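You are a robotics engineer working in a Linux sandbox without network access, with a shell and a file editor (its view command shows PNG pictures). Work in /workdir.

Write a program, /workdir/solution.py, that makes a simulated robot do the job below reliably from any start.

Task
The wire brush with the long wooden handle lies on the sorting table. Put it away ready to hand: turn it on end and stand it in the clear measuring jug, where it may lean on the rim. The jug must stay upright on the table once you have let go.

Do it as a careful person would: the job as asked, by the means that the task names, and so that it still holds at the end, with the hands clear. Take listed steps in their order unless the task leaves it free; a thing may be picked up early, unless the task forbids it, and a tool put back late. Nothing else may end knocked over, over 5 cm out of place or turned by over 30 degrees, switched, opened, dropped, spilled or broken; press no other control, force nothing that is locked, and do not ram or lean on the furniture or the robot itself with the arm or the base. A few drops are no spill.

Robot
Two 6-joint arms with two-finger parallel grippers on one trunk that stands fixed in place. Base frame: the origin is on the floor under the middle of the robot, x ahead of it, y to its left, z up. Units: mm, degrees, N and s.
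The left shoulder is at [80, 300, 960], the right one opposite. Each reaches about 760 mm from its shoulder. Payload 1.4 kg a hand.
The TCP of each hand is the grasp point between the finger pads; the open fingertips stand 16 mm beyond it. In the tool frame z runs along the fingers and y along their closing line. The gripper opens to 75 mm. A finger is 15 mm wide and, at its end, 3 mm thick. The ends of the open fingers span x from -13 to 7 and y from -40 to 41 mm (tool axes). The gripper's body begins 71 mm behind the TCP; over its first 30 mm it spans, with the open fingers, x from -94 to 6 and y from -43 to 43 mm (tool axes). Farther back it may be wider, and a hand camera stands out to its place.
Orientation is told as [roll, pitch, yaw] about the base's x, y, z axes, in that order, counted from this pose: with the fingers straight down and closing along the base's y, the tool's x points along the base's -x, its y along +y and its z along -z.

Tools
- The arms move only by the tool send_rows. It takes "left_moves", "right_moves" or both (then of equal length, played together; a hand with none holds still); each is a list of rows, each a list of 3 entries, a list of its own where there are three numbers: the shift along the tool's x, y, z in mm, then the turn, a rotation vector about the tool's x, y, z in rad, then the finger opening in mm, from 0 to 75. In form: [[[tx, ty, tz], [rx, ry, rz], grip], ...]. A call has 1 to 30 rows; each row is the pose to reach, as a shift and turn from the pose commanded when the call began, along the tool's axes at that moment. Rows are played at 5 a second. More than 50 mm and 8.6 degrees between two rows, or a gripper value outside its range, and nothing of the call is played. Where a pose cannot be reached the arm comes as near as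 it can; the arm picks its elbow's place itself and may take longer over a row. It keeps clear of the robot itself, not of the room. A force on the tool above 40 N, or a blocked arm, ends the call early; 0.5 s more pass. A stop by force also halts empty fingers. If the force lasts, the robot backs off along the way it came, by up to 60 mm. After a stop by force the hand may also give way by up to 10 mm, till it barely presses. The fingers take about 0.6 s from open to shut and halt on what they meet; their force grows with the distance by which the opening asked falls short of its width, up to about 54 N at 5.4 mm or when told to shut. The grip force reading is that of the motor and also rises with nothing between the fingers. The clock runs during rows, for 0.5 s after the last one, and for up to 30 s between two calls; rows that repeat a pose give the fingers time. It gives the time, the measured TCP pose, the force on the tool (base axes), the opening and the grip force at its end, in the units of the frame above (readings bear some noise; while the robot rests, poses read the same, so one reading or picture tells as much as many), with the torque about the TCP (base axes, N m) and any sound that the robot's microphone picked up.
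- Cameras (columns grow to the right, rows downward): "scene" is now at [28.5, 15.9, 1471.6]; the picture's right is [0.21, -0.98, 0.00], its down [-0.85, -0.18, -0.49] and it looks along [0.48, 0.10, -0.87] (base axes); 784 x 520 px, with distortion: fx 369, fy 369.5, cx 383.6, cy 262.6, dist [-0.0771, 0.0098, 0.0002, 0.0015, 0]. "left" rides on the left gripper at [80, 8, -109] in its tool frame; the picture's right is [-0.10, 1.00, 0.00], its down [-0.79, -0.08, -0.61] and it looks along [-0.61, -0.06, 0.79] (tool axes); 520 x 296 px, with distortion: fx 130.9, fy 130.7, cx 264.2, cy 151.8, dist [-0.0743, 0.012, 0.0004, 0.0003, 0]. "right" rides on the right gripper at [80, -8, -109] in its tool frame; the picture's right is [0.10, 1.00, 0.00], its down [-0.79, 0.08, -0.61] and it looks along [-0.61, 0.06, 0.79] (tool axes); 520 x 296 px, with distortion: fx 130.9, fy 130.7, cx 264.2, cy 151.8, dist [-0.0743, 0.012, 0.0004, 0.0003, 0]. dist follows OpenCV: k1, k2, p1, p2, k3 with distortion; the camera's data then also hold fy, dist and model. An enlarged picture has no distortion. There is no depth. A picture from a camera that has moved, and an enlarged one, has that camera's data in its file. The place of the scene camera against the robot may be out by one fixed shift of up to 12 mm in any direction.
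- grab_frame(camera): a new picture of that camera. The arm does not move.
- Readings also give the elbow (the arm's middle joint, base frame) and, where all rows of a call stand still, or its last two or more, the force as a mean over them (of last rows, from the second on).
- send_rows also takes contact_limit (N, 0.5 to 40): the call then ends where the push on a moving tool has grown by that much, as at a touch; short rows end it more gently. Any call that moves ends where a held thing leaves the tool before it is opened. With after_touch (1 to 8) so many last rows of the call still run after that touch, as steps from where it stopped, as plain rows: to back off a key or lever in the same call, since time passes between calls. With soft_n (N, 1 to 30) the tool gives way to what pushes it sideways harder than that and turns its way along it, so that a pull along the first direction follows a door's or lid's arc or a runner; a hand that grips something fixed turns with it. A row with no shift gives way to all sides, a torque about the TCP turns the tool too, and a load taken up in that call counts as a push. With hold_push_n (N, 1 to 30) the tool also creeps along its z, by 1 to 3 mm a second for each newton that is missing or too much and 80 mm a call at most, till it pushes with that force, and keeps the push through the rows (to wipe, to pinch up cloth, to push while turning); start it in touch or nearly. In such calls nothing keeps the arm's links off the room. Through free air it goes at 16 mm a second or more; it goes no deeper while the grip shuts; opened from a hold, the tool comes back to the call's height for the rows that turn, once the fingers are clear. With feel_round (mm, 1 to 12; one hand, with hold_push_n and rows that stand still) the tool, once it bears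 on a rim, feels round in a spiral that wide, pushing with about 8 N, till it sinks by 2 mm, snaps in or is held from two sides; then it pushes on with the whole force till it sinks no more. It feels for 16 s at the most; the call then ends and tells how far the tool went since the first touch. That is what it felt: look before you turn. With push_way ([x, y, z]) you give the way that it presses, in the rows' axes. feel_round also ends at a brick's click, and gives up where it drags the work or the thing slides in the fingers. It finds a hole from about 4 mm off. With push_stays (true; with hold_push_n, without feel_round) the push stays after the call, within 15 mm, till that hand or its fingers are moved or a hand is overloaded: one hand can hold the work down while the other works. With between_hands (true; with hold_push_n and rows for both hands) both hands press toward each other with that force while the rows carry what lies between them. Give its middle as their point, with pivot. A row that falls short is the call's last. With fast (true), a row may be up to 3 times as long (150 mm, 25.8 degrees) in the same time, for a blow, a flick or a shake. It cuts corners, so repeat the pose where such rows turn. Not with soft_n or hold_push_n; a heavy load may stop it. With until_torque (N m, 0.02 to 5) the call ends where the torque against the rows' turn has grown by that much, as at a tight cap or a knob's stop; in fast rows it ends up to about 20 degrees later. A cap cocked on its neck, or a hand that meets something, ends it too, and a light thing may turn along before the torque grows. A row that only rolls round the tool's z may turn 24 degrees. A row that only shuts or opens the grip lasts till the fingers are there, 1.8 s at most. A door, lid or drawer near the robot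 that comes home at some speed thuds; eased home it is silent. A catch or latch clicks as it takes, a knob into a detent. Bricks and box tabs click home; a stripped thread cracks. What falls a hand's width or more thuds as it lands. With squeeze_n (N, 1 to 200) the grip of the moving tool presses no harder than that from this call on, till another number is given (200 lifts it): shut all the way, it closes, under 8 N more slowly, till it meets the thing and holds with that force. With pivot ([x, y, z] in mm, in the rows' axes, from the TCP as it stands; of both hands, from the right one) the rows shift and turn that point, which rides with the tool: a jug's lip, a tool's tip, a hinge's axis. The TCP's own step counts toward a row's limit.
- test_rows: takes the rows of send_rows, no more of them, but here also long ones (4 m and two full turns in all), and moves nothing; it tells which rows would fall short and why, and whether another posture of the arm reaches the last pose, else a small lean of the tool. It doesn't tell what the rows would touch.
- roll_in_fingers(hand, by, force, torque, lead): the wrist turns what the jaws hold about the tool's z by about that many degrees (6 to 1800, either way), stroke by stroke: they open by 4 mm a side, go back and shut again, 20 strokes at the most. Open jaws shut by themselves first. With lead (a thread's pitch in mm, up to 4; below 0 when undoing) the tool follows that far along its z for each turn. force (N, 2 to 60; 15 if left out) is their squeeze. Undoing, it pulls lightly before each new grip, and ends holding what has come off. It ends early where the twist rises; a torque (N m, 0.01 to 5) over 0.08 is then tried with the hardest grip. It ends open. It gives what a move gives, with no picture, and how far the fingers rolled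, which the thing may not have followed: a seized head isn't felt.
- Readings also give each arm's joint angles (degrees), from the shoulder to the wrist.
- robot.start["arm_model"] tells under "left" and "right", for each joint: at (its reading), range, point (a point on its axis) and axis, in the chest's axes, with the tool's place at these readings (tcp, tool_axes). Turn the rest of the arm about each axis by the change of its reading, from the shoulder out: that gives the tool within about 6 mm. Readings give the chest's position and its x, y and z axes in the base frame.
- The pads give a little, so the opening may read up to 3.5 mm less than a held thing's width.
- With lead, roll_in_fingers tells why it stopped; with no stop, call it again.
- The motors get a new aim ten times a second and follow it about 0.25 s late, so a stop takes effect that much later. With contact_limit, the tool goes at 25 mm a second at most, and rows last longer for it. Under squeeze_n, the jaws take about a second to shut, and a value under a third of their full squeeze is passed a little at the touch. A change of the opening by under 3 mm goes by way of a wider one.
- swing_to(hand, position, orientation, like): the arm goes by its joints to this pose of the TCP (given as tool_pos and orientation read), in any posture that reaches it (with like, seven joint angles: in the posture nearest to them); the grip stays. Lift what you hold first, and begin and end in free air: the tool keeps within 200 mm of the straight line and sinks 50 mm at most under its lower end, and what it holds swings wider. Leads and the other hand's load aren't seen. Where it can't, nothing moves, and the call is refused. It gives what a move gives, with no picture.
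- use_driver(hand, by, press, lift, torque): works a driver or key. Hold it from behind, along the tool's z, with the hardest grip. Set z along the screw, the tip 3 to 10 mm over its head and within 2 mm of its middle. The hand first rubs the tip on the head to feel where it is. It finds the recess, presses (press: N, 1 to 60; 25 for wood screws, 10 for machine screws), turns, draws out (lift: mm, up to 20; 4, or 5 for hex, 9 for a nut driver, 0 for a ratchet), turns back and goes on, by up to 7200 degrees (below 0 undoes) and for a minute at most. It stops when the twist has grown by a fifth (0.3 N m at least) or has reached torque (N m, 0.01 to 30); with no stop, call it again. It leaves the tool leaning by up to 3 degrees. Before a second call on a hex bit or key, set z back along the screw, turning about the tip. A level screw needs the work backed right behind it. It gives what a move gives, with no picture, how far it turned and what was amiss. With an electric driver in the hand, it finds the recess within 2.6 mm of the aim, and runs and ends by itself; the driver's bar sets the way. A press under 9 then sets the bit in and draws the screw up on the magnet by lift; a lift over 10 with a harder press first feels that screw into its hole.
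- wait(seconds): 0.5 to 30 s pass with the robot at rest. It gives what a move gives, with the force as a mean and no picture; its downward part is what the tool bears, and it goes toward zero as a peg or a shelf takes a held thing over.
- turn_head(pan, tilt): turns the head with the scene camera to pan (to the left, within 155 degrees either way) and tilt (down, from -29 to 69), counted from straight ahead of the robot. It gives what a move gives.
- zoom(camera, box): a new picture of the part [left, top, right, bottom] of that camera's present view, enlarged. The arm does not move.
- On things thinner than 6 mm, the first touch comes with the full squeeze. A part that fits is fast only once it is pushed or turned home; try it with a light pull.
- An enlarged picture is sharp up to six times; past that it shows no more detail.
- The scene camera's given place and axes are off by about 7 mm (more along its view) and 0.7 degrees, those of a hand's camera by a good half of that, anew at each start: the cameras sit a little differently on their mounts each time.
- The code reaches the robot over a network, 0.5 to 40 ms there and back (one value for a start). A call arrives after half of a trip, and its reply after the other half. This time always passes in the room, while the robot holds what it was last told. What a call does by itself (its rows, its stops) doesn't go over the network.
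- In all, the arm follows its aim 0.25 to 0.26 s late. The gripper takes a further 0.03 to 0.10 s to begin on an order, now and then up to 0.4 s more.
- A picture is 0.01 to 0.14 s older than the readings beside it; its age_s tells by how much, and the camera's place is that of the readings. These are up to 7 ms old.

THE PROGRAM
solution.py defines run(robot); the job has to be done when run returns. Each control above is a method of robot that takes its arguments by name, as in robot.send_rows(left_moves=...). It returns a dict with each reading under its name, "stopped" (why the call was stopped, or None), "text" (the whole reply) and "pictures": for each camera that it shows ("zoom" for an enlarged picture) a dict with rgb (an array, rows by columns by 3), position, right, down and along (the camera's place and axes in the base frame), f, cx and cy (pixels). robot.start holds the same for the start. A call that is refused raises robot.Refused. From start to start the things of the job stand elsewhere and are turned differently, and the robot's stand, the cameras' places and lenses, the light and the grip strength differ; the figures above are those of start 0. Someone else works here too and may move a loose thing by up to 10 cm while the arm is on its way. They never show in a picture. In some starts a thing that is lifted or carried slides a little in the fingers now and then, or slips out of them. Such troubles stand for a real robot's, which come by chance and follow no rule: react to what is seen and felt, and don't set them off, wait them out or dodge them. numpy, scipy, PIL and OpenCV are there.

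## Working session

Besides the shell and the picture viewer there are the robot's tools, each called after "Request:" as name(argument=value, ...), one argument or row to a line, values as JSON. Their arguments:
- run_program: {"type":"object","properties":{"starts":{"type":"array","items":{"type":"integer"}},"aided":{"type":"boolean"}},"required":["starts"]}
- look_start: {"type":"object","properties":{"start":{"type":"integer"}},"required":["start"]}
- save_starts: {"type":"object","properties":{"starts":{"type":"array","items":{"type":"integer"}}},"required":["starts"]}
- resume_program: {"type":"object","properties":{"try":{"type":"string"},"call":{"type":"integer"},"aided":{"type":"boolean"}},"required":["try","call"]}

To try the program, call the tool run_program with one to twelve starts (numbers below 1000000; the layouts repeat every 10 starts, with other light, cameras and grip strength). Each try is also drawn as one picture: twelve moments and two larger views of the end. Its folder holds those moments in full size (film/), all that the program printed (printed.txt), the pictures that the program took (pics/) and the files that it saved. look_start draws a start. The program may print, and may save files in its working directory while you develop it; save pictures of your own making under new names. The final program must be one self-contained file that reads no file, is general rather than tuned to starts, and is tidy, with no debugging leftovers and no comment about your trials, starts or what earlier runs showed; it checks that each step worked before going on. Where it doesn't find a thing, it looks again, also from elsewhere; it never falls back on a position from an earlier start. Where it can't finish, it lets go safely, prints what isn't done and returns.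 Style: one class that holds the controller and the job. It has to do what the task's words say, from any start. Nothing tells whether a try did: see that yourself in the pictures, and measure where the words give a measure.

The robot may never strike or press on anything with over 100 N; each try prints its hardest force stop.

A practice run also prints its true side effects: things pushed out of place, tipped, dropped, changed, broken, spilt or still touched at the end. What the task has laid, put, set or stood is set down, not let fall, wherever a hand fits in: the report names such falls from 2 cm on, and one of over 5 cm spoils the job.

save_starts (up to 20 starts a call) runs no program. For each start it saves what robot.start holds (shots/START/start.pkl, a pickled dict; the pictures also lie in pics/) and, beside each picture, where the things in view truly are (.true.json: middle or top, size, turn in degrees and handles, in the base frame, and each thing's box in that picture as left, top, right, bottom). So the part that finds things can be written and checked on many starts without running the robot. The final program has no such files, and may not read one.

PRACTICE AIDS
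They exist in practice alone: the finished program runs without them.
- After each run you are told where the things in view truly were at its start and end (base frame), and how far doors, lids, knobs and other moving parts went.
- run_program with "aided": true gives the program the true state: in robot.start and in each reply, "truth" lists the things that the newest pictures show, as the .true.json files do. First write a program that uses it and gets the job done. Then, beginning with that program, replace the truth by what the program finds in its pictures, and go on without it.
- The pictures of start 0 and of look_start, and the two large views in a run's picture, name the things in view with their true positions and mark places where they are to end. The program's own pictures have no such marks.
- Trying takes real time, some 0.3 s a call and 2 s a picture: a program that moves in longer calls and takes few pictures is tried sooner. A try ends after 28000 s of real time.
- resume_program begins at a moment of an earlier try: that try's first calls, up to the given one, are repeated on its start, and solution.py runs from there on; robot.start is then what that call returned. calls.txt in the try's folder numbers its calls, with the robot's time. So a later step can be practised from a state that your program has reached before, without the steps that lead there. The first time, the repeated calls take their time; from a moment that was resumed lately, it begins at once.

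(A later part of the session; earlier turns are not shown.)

```bash
cd /workdir && wc -l main.py && sed -n 1,420p main.py
```

```text
1045 main.py
"""Stands the wire brush, head down, in the clear measuring jug.

Poses are 4 x 4 matrices in the base frame; lengths are in mm and angles in degrees. The brush's
frame lies in the middle of its wood, with x toward the head and z away from the bristles. The
jug's frame lies in the middle of its base, with x toward its handle.
"""

from itertools import product

import cv2
import numpy as np
from numpy.linalg import inv, norm
from scipy import ndimage
from scipy.spatial.transform import Rotation

UP = np.array([0.0, 0.0, 1.0])
TABLE = 720.0
CELL = 8.0
MAP_X, MAP_Y = np.arange(208, 1100, CELL), np.arange(-800, 800, CELL)

SIDE = {"left": 1, "right": -1}
FINGERS_DOWN = np.diag([-1.0, 1.0, -1.0, 1.0])
UPPER_ARM, FOREARM, FOREARM_BEND, WRIST_LINK = 264.0, 252.2, np.radians(13.76), 74.0
WRIST_IN_TOOL = np.array([[-44.0, 0.0, -166.3]])
JOINT_LOW = np.array([-95.0, -35.0, 38.0, -83.0, -72.0, -113.0])
JOINT_HIGH = np.array([95.0, 110.0, 155.0, 83.0, 72.0, 113.0])
JOINT_DRAG = np.array([0.15, 0.5, 0.25, 0.35, 0.2, 0.2])  # how far friction holds each joint back
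TRUNK_BOXES = np.array([[[-200, -400, 0], [150, 400, 900]], [[-200, -90, 0], [110, 90, 1600]]])
OPEN = 72.0
SAG = 7.0  # how far a hand that is held level hangs below its reading

JUG_HEIGHT, JUG_RIM, JUG_BASE, JUG_FLOOR = 145.0, 59.0, 50.3, 2.0
JUG_HANDLE_BOX = np.array([[-72.0, -12.0, 30.0], [101.0, 12.0, 142.0]])
JUG_HANDLE = np.array([[68, 0, 135], [76, 0, 135], [84, 0, 135]]
                      + [[96.7 - 0.42 * k, 0, 112 - 10.3 * k] for k in range(7)])
OVER_JUG = JUG_HEIGHT + 50.0

HEAD_BOX = np.array([[0.0, -15.0, -7.0], [131.0, 15.0, 7.0]])
BRISTLE_BOX = np.array([[13.0, -12.0, -33.0], [121.0, 12.0, -7.5]])
BRUSH_FOOT = np.array([[133.0, 0.0, -11.0]])
BRUSH_BALANCE = np.array([[40.0, 0.0, 0.0]])
BRUSH_BALLS = np.array([[x, 0, 0, 13] for x in (-120, -90, -60, -30)]
                       + [[x, 0, -13, 21] for x in (10, 45, 80, 113)], float)
BRUSH_RESTS = ((33.0, 0.0), (15.0, 84.0), (15.0, -84.0), (7.0, 180.0))  # wood's height and roll

HEAD_VIEWS = ((-3, 53), (-25, 58), (20, 58), (0, 45))
JUG_SEEN, BRUSH_SEEN = 0.4, 0.7
NO_WAY = 1000.0
ATTEMPTS = 14


# Geometry

def vec(x, y, z):
    return np.stack(np.broadcast_arrays(x, y, z), -1).astype(float)


def unit(v):
    return v / np.maximum(norm(v, axis=-1, keepdims=True), 1e-9)


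def pose(shift=(0, 0, 0), turn=(0, 0, 0)):
    """Poses from shifts and rotation vectors."""
    shift, turn = np.broadcast_arrays(np.asarray(shift, float), np.radians(turn))
    frames = np.tile(np.eye(4), shift.shape[:-1] + (1, 1))
    turns = Rotation.from_rotvec(turn.reshape(-1, 3).copy()).as_matrix()
    frames[..., :3, :3] = turns.reshape(turn.shape + (3,))
    frames[..., :3, 3] = shift
    return frames


def place_of(frames):
    return frames[..., :3, 3]


def turn_of(frames):
    return Rotation.from_matrix(frames[..., :3, :3]).as_rotvec(degrees=True)


def heading_of(frame):
    return np.degrees(np.arctan2(frame[1, 0], frame[0, 0]))


def on_table(spots, height=0.0, roll=0.0):
    """Poses of a level thing from rows of x, y and heading."""
    x, y, heading = np.moveaxis(np.asarray(spots), -1, 0)
    return pose(vec(x, y, TABLE + height), vec(0, 0, heading)) @ pose(turn=(roll, 0, 0))


def raised(frames, height):
    return pose(height * UP) @ frames


def backed(tools, distance):
    """The tool poses drawn up from a lying thing, square to the fingers' closing line."""
    closing = tools[..., :3, 1]
    return pose(distance * unit(UP - closing[..., 2:] * closing)) @ tools


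def to_base(frames, points):
    return points @ np.swapaxes(frames[..., :3, :3], -1, -2) + frames[..., None, :3, 3]


def to_frame(frames, points):
    return (points - frames[..., None, :3, 3]) @ frames[..., :3, :3]


def signed_distance(excess):
    return norm(np.maximum(excess, 0), axis=-1) + np.minimum(excess.max(-1), 0)


def box_distance(box, points):
    return signed_distance(np.maximum(box[0] - points, points - box[1]))


def crosses(box, points, rays):
    """Whether rays that leave the points pass through the box."""
    ends = (box[:, None, None] - points) / (rays + 1e-9)
    return np.maximum(ends.min(0).max(-1), 0) < ends.max(0).min(-1)


def shortfall(value, good, poor):
    """A cost that is 0 from good upward and 1 at poor."""
    return (np.maximum(good - value, 0) / (good - poor)) ** 2


def climb(score, start, spread, probes, count=150, first_count=None):
    """Maximises score(trials, probe) by the cross-entropy method, one round for each probe."""
    rng = np.random.default_rng(0)
    best = mean = np.array(start, float)
    scatter = np.diag(np.square(spread, dtype=float))
    least = scatter * 3e-4
    size = first_count or count
    for probe in probes:
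        trials = np.vstack([best, mean, rng.multivariate_normal(mean, scatter, size)])
        elite = trials[np.argsort(-score(trials, probe))[:count // 8]]
        centre = elite.mean(0) if size > count else mean
        scatter = (elite - centre).T @ (elite - centre) / len(elite) + least
        best, mean, size = elite[0], elite.mean(0), count
    return best


# Arm model

def arm_base(hand):
    return np.array([60.0, 300.0 * SIDE[hand], 960.0])


def joints_for(hand, tools):
    """Joint angles for tool poses; beyond the reach, the elbow's angle falls below its range."""
    x, y, z = (tools[..., :3, k] for k in range(3))
    wrist = to_base(tools, WRIST_IN_TOOL)[..., 0, :] - arm_base(hand)
    swing = np.arctan2(wrist[..., 1], wrist[..., 0])
    outward = vec(np.cos(swing), np.sin(swing), 0)
    pitch = np.arctan2((z * outward).sum(-1), -z[..., 2])
    yaw = np.arcsin(np.clip((z * np.cross(UP, outward)).sum(-1), -1, 1))
    yaw_axis = outward * np.cos(pitch)[..., None] + UP * np.sin(pitch)[..., None]
    roll = np.arctan2((yaw_axis * y).sum(-1), -(yaw_axis * x).sum(-1))
    ahead = norm(wrist[..., :2], axis=-1) - 20 - WRIST_LINK * np.sin(pitch)
    above = wrist[..., 2] + WRIST_LINK * np.cos(pitch)
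    cosine = (ahead ** 2 + above ** 2 - UPPER_ARM ** 2 - FOREARM ** 2) / (2 * UPPER_ARM * FOREARM)
    bend = np.arccos(np.clip(cosine, -1, 1)) - np.maximum(cosine - 1, 0)
    shoulder = np.arctan2(ahead, above) - np.arctan2(FOREARM * np.sin(bend),
                                                     UPPER_ARM + FOREARM * np.cos(bend))
    elbow = bend + FOREARM_BEND
    nod = np.pi - pitch - shoulder - elbow
    return np.degrees(np.stack([swing, shoulder, elbow, nod, yaw, roll], -1))


def slack(joints):
    """Degrees left to the nearest joint limit."""
    return np.minimum(joints - JOINT_LOW, JOINT_HIGH - joints).min(-1)


def nearest_joints(hand, tools):
    """Joint angles within the limits that bring the tool close to each pose."""
    joints = joints_for(hand, tools)
    joints += np.maximum(JOINT_LOW[2] - joints[..., 2:3], 0) * [0, -0.5, 1, -0.5, 0, 0]
    return np.clip(joints, JOINT_LOW, JOINT_HIGH)


def arm_at(hand, joints, gap=OPEN):
    """Tool poses, and the centres and radii of balls that cover the arm, fingertips first."""
    swing, shoulder, elbow, nod, yaw, roll = np.moveaxis(np.radians(joints)[..., None], -2, 0)
    outward = np.concatenate([np.cos(swing), np.sin(swing), 0 * swing], -1)

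    def link(angle):
        return outward * np.sin(angle) + UP * np.cos(angle)

    pitch = shoulder + elbow + nod
    top = arm_base(hand) + 20 * outward
    middle = top + UPPER_ARM * link(shoulder)
    end = middle + FOREARM * link(shoulder + elbow - FOREARM_BEND)
    wrist = end + WRIST_LINK * link(pitch)
    z = link(pitch) * np.cos(yaw) + np.cross(UP, outward) * np.sin(yaw)
    under = link(pitch + np.pi / 2)
    x = under * np.cos(roll) + np.cross(z, under) * np.sin(roll)
    tools = np.tile(np.eye(4), z.shape[:-1] + (1, 1))
    tools[..., :3, :] = np.stack([x, np.cross(z, x), z, wrist], -1)
    tools = tools @ pose(-WRIST_IN_TOOL[0])

    half = gap / 2
    pairs = [(-3, half + 1, 8, 8), (-12, half + 3, -15, 14), (-30, half + 4, -40, 20),
             (-12, half + 4, -62, 18), (-70, half + 4, -62, 20), (-20, 22, -88, 28),
             (-68, 22, -88, 28)]
    balls = np.array([(a, way * b, c, r) for a, b, c, r in pairs for way in (1, -1)]
                     + [(-44, 0, -125, 38), (-44, 0, -166, 48), (87, 0, -120, 22),
                        (40, 0, -118, 14)])
    links = [wrist - 55 * under] + [end + (middle - end) * k / 5 for k in range(5)]
    links += [middle + (top - middle) * k / 4 for k in range(5)]
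    centres = np.concatenate([to_base(tools, balls[:, :3]), np.stack(links, -2)], -2)
    return tools, centres, np.r_[balls[:, 3], 36, 46, 38, 38, 42, 50, 66, 50, 42, 42, 55]


# Pictures

def project(view, points):
    relative = points - view["position"]
    depth = np.maximum(relative @ view["along"], 1.0)
    x, y = relative @ view["right"] / depth, relative @ view["down"] / depth
    if "dist" in view:
        k1, k2, p1, p2, k3 = view["dist"]
        r2 = np.minimum(x * x + y * y, 25)
        gain = 1 + r2 * (k1 + r2 * (k2 + r2 * k3)) + 2 * p1 * y + 2 * p2 * x
        x, y = x * gain + p2 * r2, y * gain + p1 * r2
    return np.stack([view["cx"] + view["f"] * x, view["cy"] + view.get("fy", view["f"]) * y], -1)


def sample(view, layers, points):
    """The layers' values where a 2-D array of points is seen; NaN outside the picture."""
    pixels = np.clip(project(view, points), -9, 9999).astype(np.float32)
    return cv2.remap(layers, pixels, None, cv2.INTER_LINEAR, borderValue=(np.nan,) * 4)


def colours(view):
    """Log lightness, red over blue and green tint, each counted from the bare table's."""
    smooth = cv2.GaussianBlur(view["rgb"].astype(np.float32), (0, 0), 1.0)
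    red, green, blue = cv2.split(np.log(smooth + 6))
    light, warm, tint = (red + green + blue) / 3, red - blue, green - (red + blue) / 2
    pallor = light - 10 * np.maximum(np.abs(tint) - 0.04, 0)
    bare = pallor >= np.percentile(pallor, 65)
    return [layer - np.median(layer[bare]) for layer in (light, warm, tint)], bare


def feature_layers(view, centres, radii):
    """Lightness, wood colour, fine grain, and whether one of the given balls may hide a pixel."""
    (light, warm, tint), bare = colours(view)
    wood = np.maximum(warm + 2 * np.minimum(tint, 0) - 4 * np.maximum(tint - 0.08, 0), -0.08)
    grey = np.log(view["rgb"].mean(2, dtype=np.float32) + 12)
    grain = cv2.GaussianBlur(np.abs(grey - cv2.medianBlur(grey, 5)), (0, 0), 2.0)
    grain = np.tanh(np.maximum(grain / (np.median(grain[bare]) + 1e-3) - 1.5, 0) / 1.5)
    rows, columns = np.indices(light.shape)
    rays = unit(view["along"] + (columns[..., None] - view["cx"]) / view["f"] * view["right"]
                + (rows[..., None] - view["cy"]) / view["f"] * view["down"])
    hidden = np.zeros(light.shape, bool)
    for offset, radius in zip(centres - view["position"], radii):
        if norm(offset) > radius + 15:
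            hidden |= rays @ offset > np.sqrt(offset @ offset - radius ** 2)
    return np.dstack([light, wood, grain, hidden]).astype(np.float32)


def rating(match, hidden):
    """The mean match of the points that can be seen, and their share of all points."""
    shown = np.isfinite(match) & (hidden < 0.5)
    return np.where(shown, match, 0).sum(-1) / np.maximum(shown.sum(-1), 1), shown.mean(-1)


def brush_match(view, frames, probe):
    """How well the picture shows the brush at each pose: score, mean match and share seen."""
    eye = to_frame(frames, view["position"])
    stations = np.linspace(-116, 116, 18)
    spine = vec(np.r_[stations, stations, [-121] * 4, [118] * 4], 0, 0)
    swing = np.radians(np.r_[[0] * 18, [180] * 18, -40, -75, -105, -140, 40, 75, 105, 140])
    half_width = np.interp(spine[:, :1], [-115, -9, 16], [12, 10, 15])
    rays = unit(eye - spine)
    across = unit(np.cross(rays, [1.0, 0.0, 0.0]))
    normal = across * np.cos(swing)[:, None] + np.cross(across, rays) * np.sin(swing)[:, None]
    outline = (spine + (half_width - 4.5) * unit(normal * [1, 1, 0])
               + 2.5 * np.sign(normal) * UP + 4.5 * normal)
    pixel = norm(eye - spine, axis=-1, keepdims=True) / view["f"]
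    probe = np.minimum(probe * np.maximum(pixel, 1), 7)
    inside = outline - probe * normal
    inner = sample(view, view["layers"], to_base(frames, inside))
    step = inner - sample(view, view["layers"], to_base(frames, outline + probe * normal))
    wooden = np.clip(inner[..., 1] / 0.12, 0, 1)
    match = wooden * (np.tanh(np.maximum(step[..., 1], 0) / 0.2)
                      + np.tanh(np.hypot(step[..., 1] / 0.25, step[..., 0] / 0.5))) / 2
    match = np.where(crosses(BRISTLE_BOX, inside, rays), 0.6 * inner[..., 2] * (1 - wooden), match)

    tufts = vec(np.linspace(22, 112, 5)[:, None, None], [[-7], [7]], [-16, -27]).reshape(-1, 3)
    found = sample(view, view["layers"], to_base(frames, tufts))
    wiry = found[..., 2] * np.clip(1.5 - found[..., 1] / 0.12, 0, 1) - 0.4
    wiry *= (1 - found[..., 3]) * ~crosses(HEAD_BOX, tufts, unit(eye - tufts))
    score = (np.nan_to_num(np.maximum(match, 0.45 * inner[..., 3]), nan=0.45).mean(-1)
             + 0.25 * np.nan_to_num(wiry).mean(-1))
    return score, *rating(match, inner[..., 3])


def fit_brush(view, frames, spread):
    """The best of the poses frames(trials) for trials near zero, or None if it is not seen."""
    def score(trials, probe):
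        doubt = 0.008 * np.square(trials / spread).sum(1)
        return brush_match(view, frames(trials), probe)[0] - doubt

    best = climb(score, np.zeros(len(spread)), spread, (6, 5, 4, 3, 3, 2.5, 2, 2, 2, 2), 240, 5000)
    brush = frames(best[None])
    _, match, share = np.ravel(brush_match(view, brush, 2.5))
    return brush[0] if match > 0.55 and share > 0.1 else None


def jug_match(view, frames, probe, body_only=False):
    """How well the picture shows the jug at each pose: score, mean match and share seen.

    Each clear wall dims what lies behind it, so every edge has a known darker side.
    """
    eye = to_frame(frames, view["position"])
    angle = np.radians(np.arange(0, 360, 15 if body_only else 7.5))
    ring = vec(np.cos(angle), np.sin(angle), 0)
    spout = 0 if body_only else 12 * np.exp(-((angle[:, None] - np.pi) / 0.27) ** 2)
    edges, darker = [], []
    for loop, wall in (((JUG_RIM + spout) * ring + JUG_HEIGHT * UP, -UP),
                       (JUG_BASE * ring[::2] + JUG_FLOOR * UP, UP)):
        normal = unit(np.cross(np.roll(loop, 1, 0) - np.roll(loop, -1, 0), eye - loop))
        edges.append(np.broadcast_to(loop, normal.shape))
        darker.append(normal * np.sign(normal @ wall)[..., None])
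    share = np.linspace(0.1, 0.9, 5 if body_only else 10)[:, None]
    flare = JUG_RIM - JUG_BASE
    graze = (JUG_BASE + flare * eye[..., 2] / JUG_HEIGHT) / norm(eye[..., :2], axis=-1)
    for way in (1, -1):
        bearing = np.arctan2(eye[..., 1], eye[..., 0]) + way * np.arccos(np.minimum(graze, 1))
        outward = vec(np.cos(bearing), np.sin(bearing), 0)
        edges.append(outward * (JUG_BASE + flare * share) + JUG_HEIGHT * share * UP)
        darker.append(np.broadcast_to(-outward, edges[-1].shape))
        if not body_only:
            normal = way * unit(np.cross(np.gradient(JUG_HANDLE, axis=0), eye - JUG_HANDLE))
            edges.append(JUG_HANDLE + 4.4 * normal + np.sign(normal) * [0, 7.5, 0])
            darker.append(-normal)
    edges, darker = np.concatenate(edges, 1), np.concatenate(darker, 1)
    bright = sample(view, view["layers"], to_base(frames, edges - probe * darker))
    step = (bright - sample(view, view["layers"], to_base(frames, edges + probe * darker)))
    match = np.tanh(step[..., 0] / 0.06) / (1 + (step[..., 0] / 0.4) ** 4)
    return np.nan_to_num(match).mean(-1), *rating(match, bright[..., 3])


class BrushJob:
    """Controller and job. A step that fails raises RuntimeError, and the job looks anew."""

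    def __init__(self, robot):
        self.robot = robot
        self.reply = robot.start
        self.aim = {hand: self.tool(hand) for hand in SIDE}
        self.sent = dict(self.aim)  # the aim with the lead that makes up for friction
        self.opening = dict.fromkeys(SIDE, OPEN)
        self.scene = robot.start["pictures"]["scene"]
        self.scene_shift = np.zeros(3)  # correction of the scene camera's place
        self.edge_map = np.zeros((len(MAP_X), len(MAP_Y)))  # distance inside the table's edge
        self.free_map = np.zeros_like(self.edge_map)  # distance from the edge and other things
        self.height_map = np.zeros_like(self.edge_map)  # height of other things on the table
        self.jug = None
        self.jug_filled = False
        self.rest = BRUSH_RESTS[0]
        self.hand = None  # the hand at work
        self.held = None  # the brush's pose in that hand's tool frame
        self.regrasps = 0
        self.failed = []  # tool poses at which taking the brush went wrong

    # Moving

    def tool(self, hand):
        turn = Rotation.from_euler("xyz", self.reply[f"{hand}_orientation"], degrees=True)
        return pose(self.reply[f"{hand}_tool_pos"], turn.as_rotvec(degrees=True)) @ FINGERS_DOWN

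    def gap(self, hand):
        return self.reply[f"{hand}_finger_gap"]

    def play(self, hand, path):
        """Sends rows of joint angles, each led a little to make up for the joints' friction."""
        motion = np.diff(path, axis=0, prepend=[joints_for(hand, self.aim[hand])])
        leads = [joints_for(hand, self.sent[hand]) - joints_for(hand, self.aim[hand])]
        for change in motion:
            leads.append(np.clip(leads[-1] + np.clip(8 * change, -JOINT_DRAG, JOINT_DRAG),
                                 -JOINT_DRAG, JOINT_DRAG))
        tools = arm_at(hand, path + leads[1:])[0]
        for part in np.array_split(np.arange(len(path)), -(-len(path) // 30)):
            steps = inv(self.sent[hand]) @ tools[part]
            rows = [[shift.tolist(), turn.tolist(), self.opening[hand]]
                    for shift, turn in zip(place_of(steps), np.radians(turn_of(steps)))]
            self.reply = self.robot.send_rows(**{f"{hand}_moves": rows})
            self.aim[hand], self.sent[hand] = arm_at(hand, path[part[-1]])[0], tools[part[-1]]
            if self.reply["stopped"]:
                self.aim[hand] = self.sent[hand] = self.tool(hand)
            if self.held is not None and self.gap(self.hand) < 7:
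                self.held, self.jug_filled = None, True
                raise RuntimeError("the brush slipped out of the fingers")
            if self.reply["stopped"]:
                return

    def follow(self, hand, path, stride=26.0):
        """Plays a finely spaced path of joint angles, easing in and out."""
        tools = arm_at(hand, path)[0]
        steps = inv(tools[:-1]) @ tools[1:]
        effort = np.max([norm(place_of(steps), axis=1) / stride, norm(turn_of(steps), axis=1) / 6.5,
                         np.abs(np.diff(path, axis=0)).max(1) / 8], 0)
        effort = np.r_[0, np.cumsum(effort + 1e-6)]
        rows = np.arange(int(effort[-1]) + 3)
        pace = np.cumsum(np.minimum(np.minimum(rows, rows[::-1]) + 1, 3))
        joints = [np.interp(pace / pace[-1] * effort[-1], effort, column) for column in path.T]
        self.play(hand, np.transpose(joints))
        if self.reply["stopped"]:
            raise RuntimeError(f"the {hand} arm was stopped")
        if norm(place_of(self.aim[hand]) - place_of(self.tool(hand))) > 50:
            raise RuntimeError(f"the {hand} arm fell short of its goal")

    def line(self, hand, goal, stride=16.0):
        """Goes to the goal as straight as the joints allow."""
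        change = inv(self.aim[hand]) @ goal
        share = np.linspace(0, 1, 40)[:, None]
        tools = self.aim[hand] @ pose(share * place_of(change), share * turn_of(change))
        path = np.vstack([joints_for(hand, tools[0]), nearest_joints(hand, tools)])
        self.follow(hand, path, stride)
```

```bash
cd /workdir && sed -n 420,760p main.py
```

```text
        self.follow(hand, path, stride)

    def steer(self, hand, goal, tolerance, tries=3):
        """Goes straight on until the reading is close to the goal; returns what is still amiss."""
        for _ in range(tries):
            sag = np.clip(place_of(self.aim[hand]) - place_of(self.tool(hand)), -12, 12)
            self.line(hand, pose(sag) @ goal)
            miss = norm(place_of(goal) - place_of(self.tool(hand)))
            if not tolerance < miss < 20:
                break
        return miss

    def travel(self, hand, goal):
        """Goes to the goal on a curve in joint space that keeps clear of everything."""
        start, end = joints_for(hand, self.aim[hand]), nearest_joints(hand, goal)
        held = self.held if hand == self.hand else None
        ends = np.min(self.room(hand, np.array([start, end]), held, whole_robot=True), 0)

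        def curves(bends, count):
            t = np.linspace(0, 1, count)[:, None]
            bulge = 4 * t * (1 - t) * ((1 - t) * bends[..., None, :6] + t * bends[..., None, 6:])
            return np.clip(start + t * t * (3 - 2 * t) * (end - start) + bulge,
                           np.minimum(JOINT_LOW, start), np.maximum(JOINT_HIGH, start))

        def pinch(room):
            """How far a path comes closer to anything than its two ends make necessary."""
            t = np.linspace(0, 1, room.shape[-1])
            due = np.minimum(np.minimum(ends[0] + 100 * t, ends[1] + 100 * (1 - t)), 35)
            return (due - room).max(-1)

        def score(bends, _):
            path = curves(bends, 36)
            from_jug, from_rest = self.room(hand, path, held, whole_robot=True)
            cost = (2 * shortfall(from_jug, 60, 25) + 2 * shortfall(from_rest, 50, 20)
                    + 0.5 * shortfall(from_jug, 130, 40))
            if held is not None:
                balance = to_base(arm_at(hand, path)[0] @ held, BRUSH_BALANCE)[..., 0, :]
                cost += shortfall(self.lookup(self.free_map, balance), 200, 50)
                cost += ((balance[..., 2] - TABLE) / 300) ** 2
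            return (-cost.mean(-1) - norm(np.diff(path, axis=-2), axis=-1).sum(-1) / 150
                    - pinch(np.minimum(from_jug, from_rest)) / 8)

        spread = np.tile([12, 12, 15, 15, 12, 12], 2) * min(1, 0.1 + norm(end - start) / 60)
        ways = []
        for height in (30, 120, 220, 320):
            arch = nearest_joints(hand, raised(np.array([self.aim[hand], goal]), height))
            path = curves(climb(score, np.ravel(arch - [start, end]), spread, range(10), 160), 150)
            ways.append((pinch(np.min(self.room(hand, path, held, whole_robot=True), 0)), path))
            if ways[-1][0] < 4:
                break
        tightness, path = min(ways, key=lambda way: way[0])
        if tightness > 25:
            raise RuntimeError(f"the {hand} arm has no clear way")
        self.follow(hand, path)

    def touch_down(self, hand, most):
        """Sinks in small steps until the hand stops following, and then eases the pressure."""
        lag = self.tool(hand)[2, 3] - self.aim[hand][2, 3]
        for _ in range(0, most, 10):
            self.line(hand, raised(self.aim[hand], -10))
            excess = self.tool(hand)[2, 3] - self.aim[hand][2, 3] - lag
            if excess > 11:
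                self.line(hand, raised(self.aim[hand], excess - 11))
                return

    def set_fingers(self, hand, opening):
        self.opening[hand] = opening
        self.play(hand, np.array([joints_for(hand, self.aim[hand])] * 4))

    def park(self, hand):
        goal = (pose((290, 480 * SIDE[hand], 1030), (0, 0, 38 * SIDE[hand]))
                @ pose(turn=(0, -20, 0)) @ FINGERS_DOWN)
        if norm(place_of(goal) - place_of(self.tool(hand))) > 40:
            if self.opening[hand] < OPEN:
                self.set_fingers(hand, OPEN)
            lacking = TABLE + 130 - self.tool(hand)[2, 3]
            if lacking > 10:
                self.line(hand, backed(self.aim[hand], lacking))
            self.travel(hand, goal)

    # Seeing

    def view_of(self, picture, camera):
        """The picture with its camera's corrected place and its feature layers."""
        shift, margin = (self.scene_shift, 8) if camera == "scene" else (0, 0)
        view = dict(picture, position=picture["position"] + shift)
        arms = [arm_at(hand, joints_for(hand, self.tool(hand)), self.gap(hand)) for hand in SIDE]
        view["layers"] = feature_layers(view, np.vstack([arm[1] for arm in arms]),
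                                        np.hstack([arm[2] for arm in arms]) + margin)
        return view

    def close_up(self, point, reach):
        """An enlarged scene picture of all within reach of the point."""
        height, width = self.scene["rgb"].shape[:2]
        point = point - self.scene_shift
        depth = (point - self.scene["position"]) @ self.scene["along"]
        size = np.array([width, height])
        half = size * min(reach * self.scene["f"] / depth / height, 0.5)
        middle = np.clip(project(self.scene, point), half, size - half)
        box = [int(edge) for edge in np.r_[middle - half, middle + half]]
        return self.view_of(self.robot.zoom(camera="scene", box=box)["pictures"]["zoom"], "scene")

    def hand_view(self, hand):
        return self.view_of(self.robot.grab_frame(camera=hand)["pictures"][hand], hand)

    def overview(self, pan, tilt):
        """Turns the head and takes a whole scene picture."""
        if np.abs(np.subtract(self.reply["head pan, tilt"], (pan, tilt))).max() > 1:
            self.reply = self.robot.turn_head(pan=pan, tilt=tilt)
        self.scene = self.robot.grab_frame(camera="scene")["pictures"]["scene"]
        return self.view_of(self.scene, "scene")

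    def map_table(self, view):
        """Maps where the table ends and how high the coloured things on it may be."""
        grid = vec(MAP_X[:, None], MAP_Y, TABLE)
        (light, warm, tint), _ = colours(view)
        pale = sample(view, light, grid)
        light -= np.nanpercentile(pale, 85)
        warm -= np.median(sample(view, warm, grid)[pale > np.nanpercentile(pale, 70)])
        busy = cv2.GaussianBlur(np.abs(tint - cv2.blur(tint, (7, 7))), (0, 0), 3)
        things = (tint > 0.1) | (warm < -0.4) | ((warm > 0.7) & (tint < -0.2)) | (busy > 0.025)
        things = ndimage.binary_fill_holes(ndimage.binary_closing(things, np.ones((11, 11))))
        labels, count = ndimage.label(ndimage.binary_opening(things, np.ones((9, 9))))
        lit = np.r_[False, ndimage.mean(light, labels, np.arange(1, count + 1)) > -1.1]
        things = lit[labels]

        edgy = cv2.morphologyEx(light, cv2.MORPH_GRADIENT, np.ones((3, 3))) > 0.2
        brown = np.maximum(warm + 2 * np.minimum(tint, 0), 0)
        bare = ndimage.binary_erosion((light - 1.5 * brown > -0.55) & ~things & ~edgy)
        bare = sample(view, bare.astype(np.float32), grid) > 0.5
        labels, _ = ndimage.label(ndimage.binary_opening(bare, np.ones((5, 5))))
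        bare = labels == 1 + np.argmax(np.bincount(labels.ravel(), minlength=2)[1:])

        levels = [sample(view, things.astype(np.float32), grid + height * UP) > 0.5
                  for height in range(0, 180, 20)]
        table = ndimage.grey_closing(bare | levels[0], size=(11, 11))
        self.height_map = ndimage.maximum_filter(20.0 * np.cumprod(levels, 0).sum(0), 9)
        self.edge_map, self.free_map = (
            CELL * (ndimage.distance_transform_edt(area) - ndimage.distance_transform_edt(~area))
            for area in (table, np.pad((table & ~levels[0])[1:-1, 1:-1], 1)))

    def lookup(self, table_map, points):
        cells = ((points - self.scene_shift)[..., :2] - [MAP_X[0], MAP_Y[0]]) / CELL
        cells = np.clip(np.rint(cells).astype(int), 0, np.array(table_map.shape) - 1)
        return table_map[cells[..., 0], cells[..., 1]]

    def shift_scene(self, shift):
        """Shifts all that the scene camera shows, so that it agrees with the arm's readings."""
        self.scene_shift = self.scene_shift + shift
        if self.jug is not None:
            self.jug = pose(shift) @ self.jug

    def jug_places(self, view, middle, reach, step):
        """The likeliest places of the jug on the table within reach of a point."""
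        span = np.arange(-reach, reach + 1, step)
        spots = vec(middle[0] + span[:, None], middle[1] + span, 0).reshape(-1, 3)
        spots = spots[(self.lookup(self.edge_map, spots) > 0) & (spots[:, 0] > MAP_X[0])]
        scores = np.hstack([jug_match(view, on_table(part), 4, body_only=True)[0]
                            for part in np.array_split(spots, 1 + len(spots) // 8000)])
        scores -= 0.15 * (self.lookup(self.height_map, spots) > 0)
        for _ in range(4):
            best = spots[scores.argmax()]
            scores[norm(spots - best, axis=1) < 25] = -1
            yield best

    def fit_jug(self, view, spot):
        """The jug's best pose near the spot, with its score, mean match and share seen."""
        def score(spots, probe, body_only=False):
            return jug_match(view, on_table(spots), probe, body_only)[0]

        spot = climb(lambda spots, probe: score(spots, probe, True), spot, (4, 4, 0), (3, 2, 2))
        spots = spot + vec(0, 0, np.arange(0, 360, 3))
        scores = score(spots, 2.5)
        scores[scores < ndimage.maximum_filter1d(scores, 5, mode="wrap")] = -1
        fits = np.array([climb(score, each, (2.5, 2.5, 4), (2.5, 2, 1.5, 1.5), 80)
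                         for each in spots[np.argsort(-scores)[:5]]])
        jug = on_table(fits[score(fits, 2).argmax()])
        return jug, *np.ravel(jug_match(view, jug[None], 2))

    def find_jug(self, overview):
        fits = []
        for spot in self.jug_places(overview, (500, 0), 480, 5):
            view = self.close_up(vec(spot[0], spot[1], TABLE + 75), 150)
            fits.append(self.fit_jug(view, next(self.jug_places(view, spot, 40, 4))))
            if fits[-1][1] > JUG_SEEN + 0.1:
                break
        jug, score, _, _ = max(fits, key=lambda fit: fit[1])
        return jug if score > JUG_SEEN else None

    def track_jug(self, view):
        """Updates the jug's pose from a picture of its surroundings; tells whether it is seen."""
        fits = [self.fit_jug(view, spot)
                for spot in (place_of(self.jug) * [1, 1, 0],
                             *self.jug_places(view, place_of(self.jug), 128, 4))]
        jug, score, match, share = max(fits, key=lambda fit: fit[1])
        seen = score > JUG_SEEN or (match > JUG_SEEN and share > 0.5)
        if seen:
            self.jug = jug
        return seen

    def brush_places(self, view):
        """The likeliest places and headings of a long strip of wood on the table."""
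        grid = vec(np.arange(200, 950, 7)[:, None], np.arange(-600, 600, 7), TABLE + 20)
        wood = np.nan_to_num(sample(view, view["layers"], grid)[..., 1])
        ridge = cv2.blur(cv2.morphologyEx(wood, cv2.MORPH_TOPHAT, np.ones((7, 7))), (3, 3))
        ridge *= self.lookup(self.edge_map, grid) > -20
        ridge *= np.where(self.lookup(self.height_map, grid) > 0, 0.4, 1)
        seeds = grid.reshape(-1, 3)[np.argsort(-ridge.ravel())[:400]]
        spots = vec(seeds[:, :1], seeds[:, 1:2], np.arange(0, 360, 5)).reshape(-1, 3)
        scores = brush_match(view, on_table(spots, 20), 6)[0]
        for _ in range(3):
            best = spots[scores.argmax()]
            scores[norm((spots - best)[:, :2], axis=1) < 80] = -1
            yield best

    def fit_lying_brush(self, view, spot):
        """The best pose near the spot, with its way of resting and its score."""
        eye, fits = view["position"], []
        for rest, turn in product(BRUSH_RESTS, (0, 180)):
            def score(spots, probe, rest=rest):
                return brush_match(view, on_table(spots, *rest), probe)[0]

            scale = (eye[2] - TABLE - rest[0]) / (eye[2] - TABLE - 20)
            start = np.r_[eye[:2] + scale * (spot[:2] - eye[:2]), spot[2] + turn]
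            best = climb(score, start, (12, 12, 3), (6, 5, 4, 3, 3, 2, 2, 2))
            fits.append((on_table(best, *rest), rest, score(best[None], 2)[0]))
        return max(fits, key=lambda fit: fit[2])

    def find_lying_brush(self, overview):
        fits = []
        for spot in self.brush_places(overview):
            view = self.close_up(vec(spot[0], spot[1], TABLE + 20), 170)
            fits.append(self.fit_lying_brush(view, spot))
            if fits[-1][2] > BRUSH_SEEN:
                break
        return max(fits, key=lambda fit: fit[2])

    def find_standing_brush(self):
        """The best pose of a brush that stands head down in the jug, and its score."""
        view = self.close_up(place_of(self.jug) + 130 * UP, 200)

        def frames(trials):
            lean = (trials[:, 2:4] - trials[:, :2]) / JUG_HEIGHT
            turn = np.degrees(np.arctan(vec(-lean[:, 1], lean[:, 0], 0)))
            foot = place_of(self.jug) + vec(trials[:, 0], trials[:, 1], JUG_FLOOR)
            return pose(foot, turn) @ self.upright(trials[:, 4])

        def score(trials, probe):
            beyond = (shortfall(-norm(trials[:, :2], axis=1), -40, -60)
                      + shortfall(-norm(trials[:, 2:4], axis=1), -65, -85))
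            return brush_match(view, frames(trials), probe)[0] - beyond

        fits = np.array([climb(score, (0, 0, 0, 0, spin), (20, 20, 30, 30, 30),
                               (6, 5, 4, 3, 3, 2, 2, 2), 200, 3000) for spin in range(0, 360, 90)])
        scores = score(fits, 2)
        return frames(fits)[scores.argmax()], scores.max()

    def brush_below(self, hand, expected):
        """The lying brush's pose as the hand's camera shows it, or None."""
        roll = pose(turn=(self.rest[1], 0, 0))

        def frames(trials):
            turn = vec(0, trials[:, 3], trials[:, 4])
            return expected @ inv(roll) @ pose(trials[:, :3], turn) @ roll

        return fit_brush(self.hand_view(hand), frames, (20, 20, 7, 2.5, 5))

    def brush_in_fingers(self):
        """The held brush's pose as the camera of its hand shows it, or None."""
        tool = self.tool(self.hand)

        def frames(trials):
            slide = pose(vec(trials[:, 4], 0, 0), vec(trials[:, 5], 0, 0))
            return tool @ pose(trials[:, :3], vec(0, trials[:, 3], 0)) @ self.held @ slide

        return fit_brush(self.hand_view(self.hand), frames, (4, 4, 4, 6, 18, 5))

    def brush_in_hand(self, view):
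        """The held brush's pose as the scene picture shows it, or None."""
        tool = raised(self.tool(self.hand), -SAG)

        def frames(trials):
            return pose(trials[:, :3]) @ tool @ pose(turn=trials[:, 3:]) @ self.held

        return fit_brush(view, frames, (14, 14, 9, 4, 7, 4))

    # Planning

    def room_for(self, centres, radii):
        """Free distance of each ball from the jug, and from the table, its things and the trunk."""
        from_rest = centres[..., 2] - TABLE - self.lookup(self.height_map, centres)
        for box in TRUNK_BOXES:
            from_rest = np.minimum(from_rest, box_distance(box, centres))
        if self.jug is None:
            return np.full(from_rest.shape, 1e3), from_rest - radii
        local = to_frame(self.jug, centres)
        radius, height = (100, 275) if self.jug_filled else (JUG_RIM + 1, JUG_HEIGHT)
        excess = np.stack([norm(local[..., :2], axis=-1) - radius, local[..., 2] - height], -1)
        from_jug = np.minimum(signed_distance(excess), box_distance(JUG_HANDLE_BOX, local))
        return from_jug - radii, from_rest - radii

    def room(self, hand, joints, held=None, whole_robot=False):
        """Least free distance of the arm and its load from the jug, and from all the rest."""
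        tools, arm, arm_radii = arm_at(hand, joints)
        centres, radii = arm[..., :-4, :], arm_radii[:-4]
        if held is not None:
            load = to_base(tools @ held, BRUSH_BALLS[:, :3])
            centres, radii = np.concatenate([centres, load], -2), np.r_[radii, BRUSH_BALLS[:, 3]]
        from_jug, from_rest = self.room_for(centres, radii)
        if not whole_robot:
            from_rest[..., :4] += 14  # the fingertips may come down to the table
            return from_jug.min(-1), from_rest.min(-1)
        other = "left" if hand == "right" else "right"
        _, other_arm, _ = arm_at(other, joints_for(other, self.tool(other)))
        for ball in other_arm[[0, 14, -10, -7, -5, -2]]:
            from_rest = np.minimum(from_rest, norm(centres - ball, axis=-1) - radii - 80)
        from_rest = from_rest.min(-1)
        if held is not None:
            apart = norm(load[..., [0, -1], None, :] - arm[..., None, -10:, :], axis=-1)
            from_rest = np.minimum(from_rest, (apart - arm_radii[-10:]).min((-1, -2)))
        return from_jug.min(-1), from_rest

    def upright(self, spins):
        """Poses of the brush, head down, with its foot at the origin."""
        return pose(turn=vec(0, 0, spins)) @ pose(turn=(0, 90, 0)) @ pose(-BRUSH_FOOT[0])

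    def stand_options(self, hand, held):
        """Tool poses that hold the brush about upright over the jug, and the cost of each."""
        spin, lean = np.array(list(product(range(0, 360, 6), (0, -5, 5, -10, 10)))).T
        brushes = pose(-JUG_HEIGHT / 2 * UP) @ self.upright(spin)
        leaning = pose(turn=lean[:, None] * (brushes @ inv(held))[:, :3, 1])
        brushes = pose(place_of(self.jug) + (OVER_JUG + JUG_HEIGHT / 2) * UP) @ leaning @ brushes
        tools = brushes @ inv(held)
        joints = np.array([joints_for(hand, raised(tools, height))
                           for height in (10, -OVER_JUG / 2, -OVER_JUG)])
        spare = slack(joints).min(0)
        able = spare > -2
        cost = np.full(spare.shape, NO_WAY)
        if able.any():
            room = np.min(self.room(hand, joints[-1, able]), 0)
            cost[able] = (shortfall(spare[able], 14, 2) + shortfall(room, 35, 15)
```

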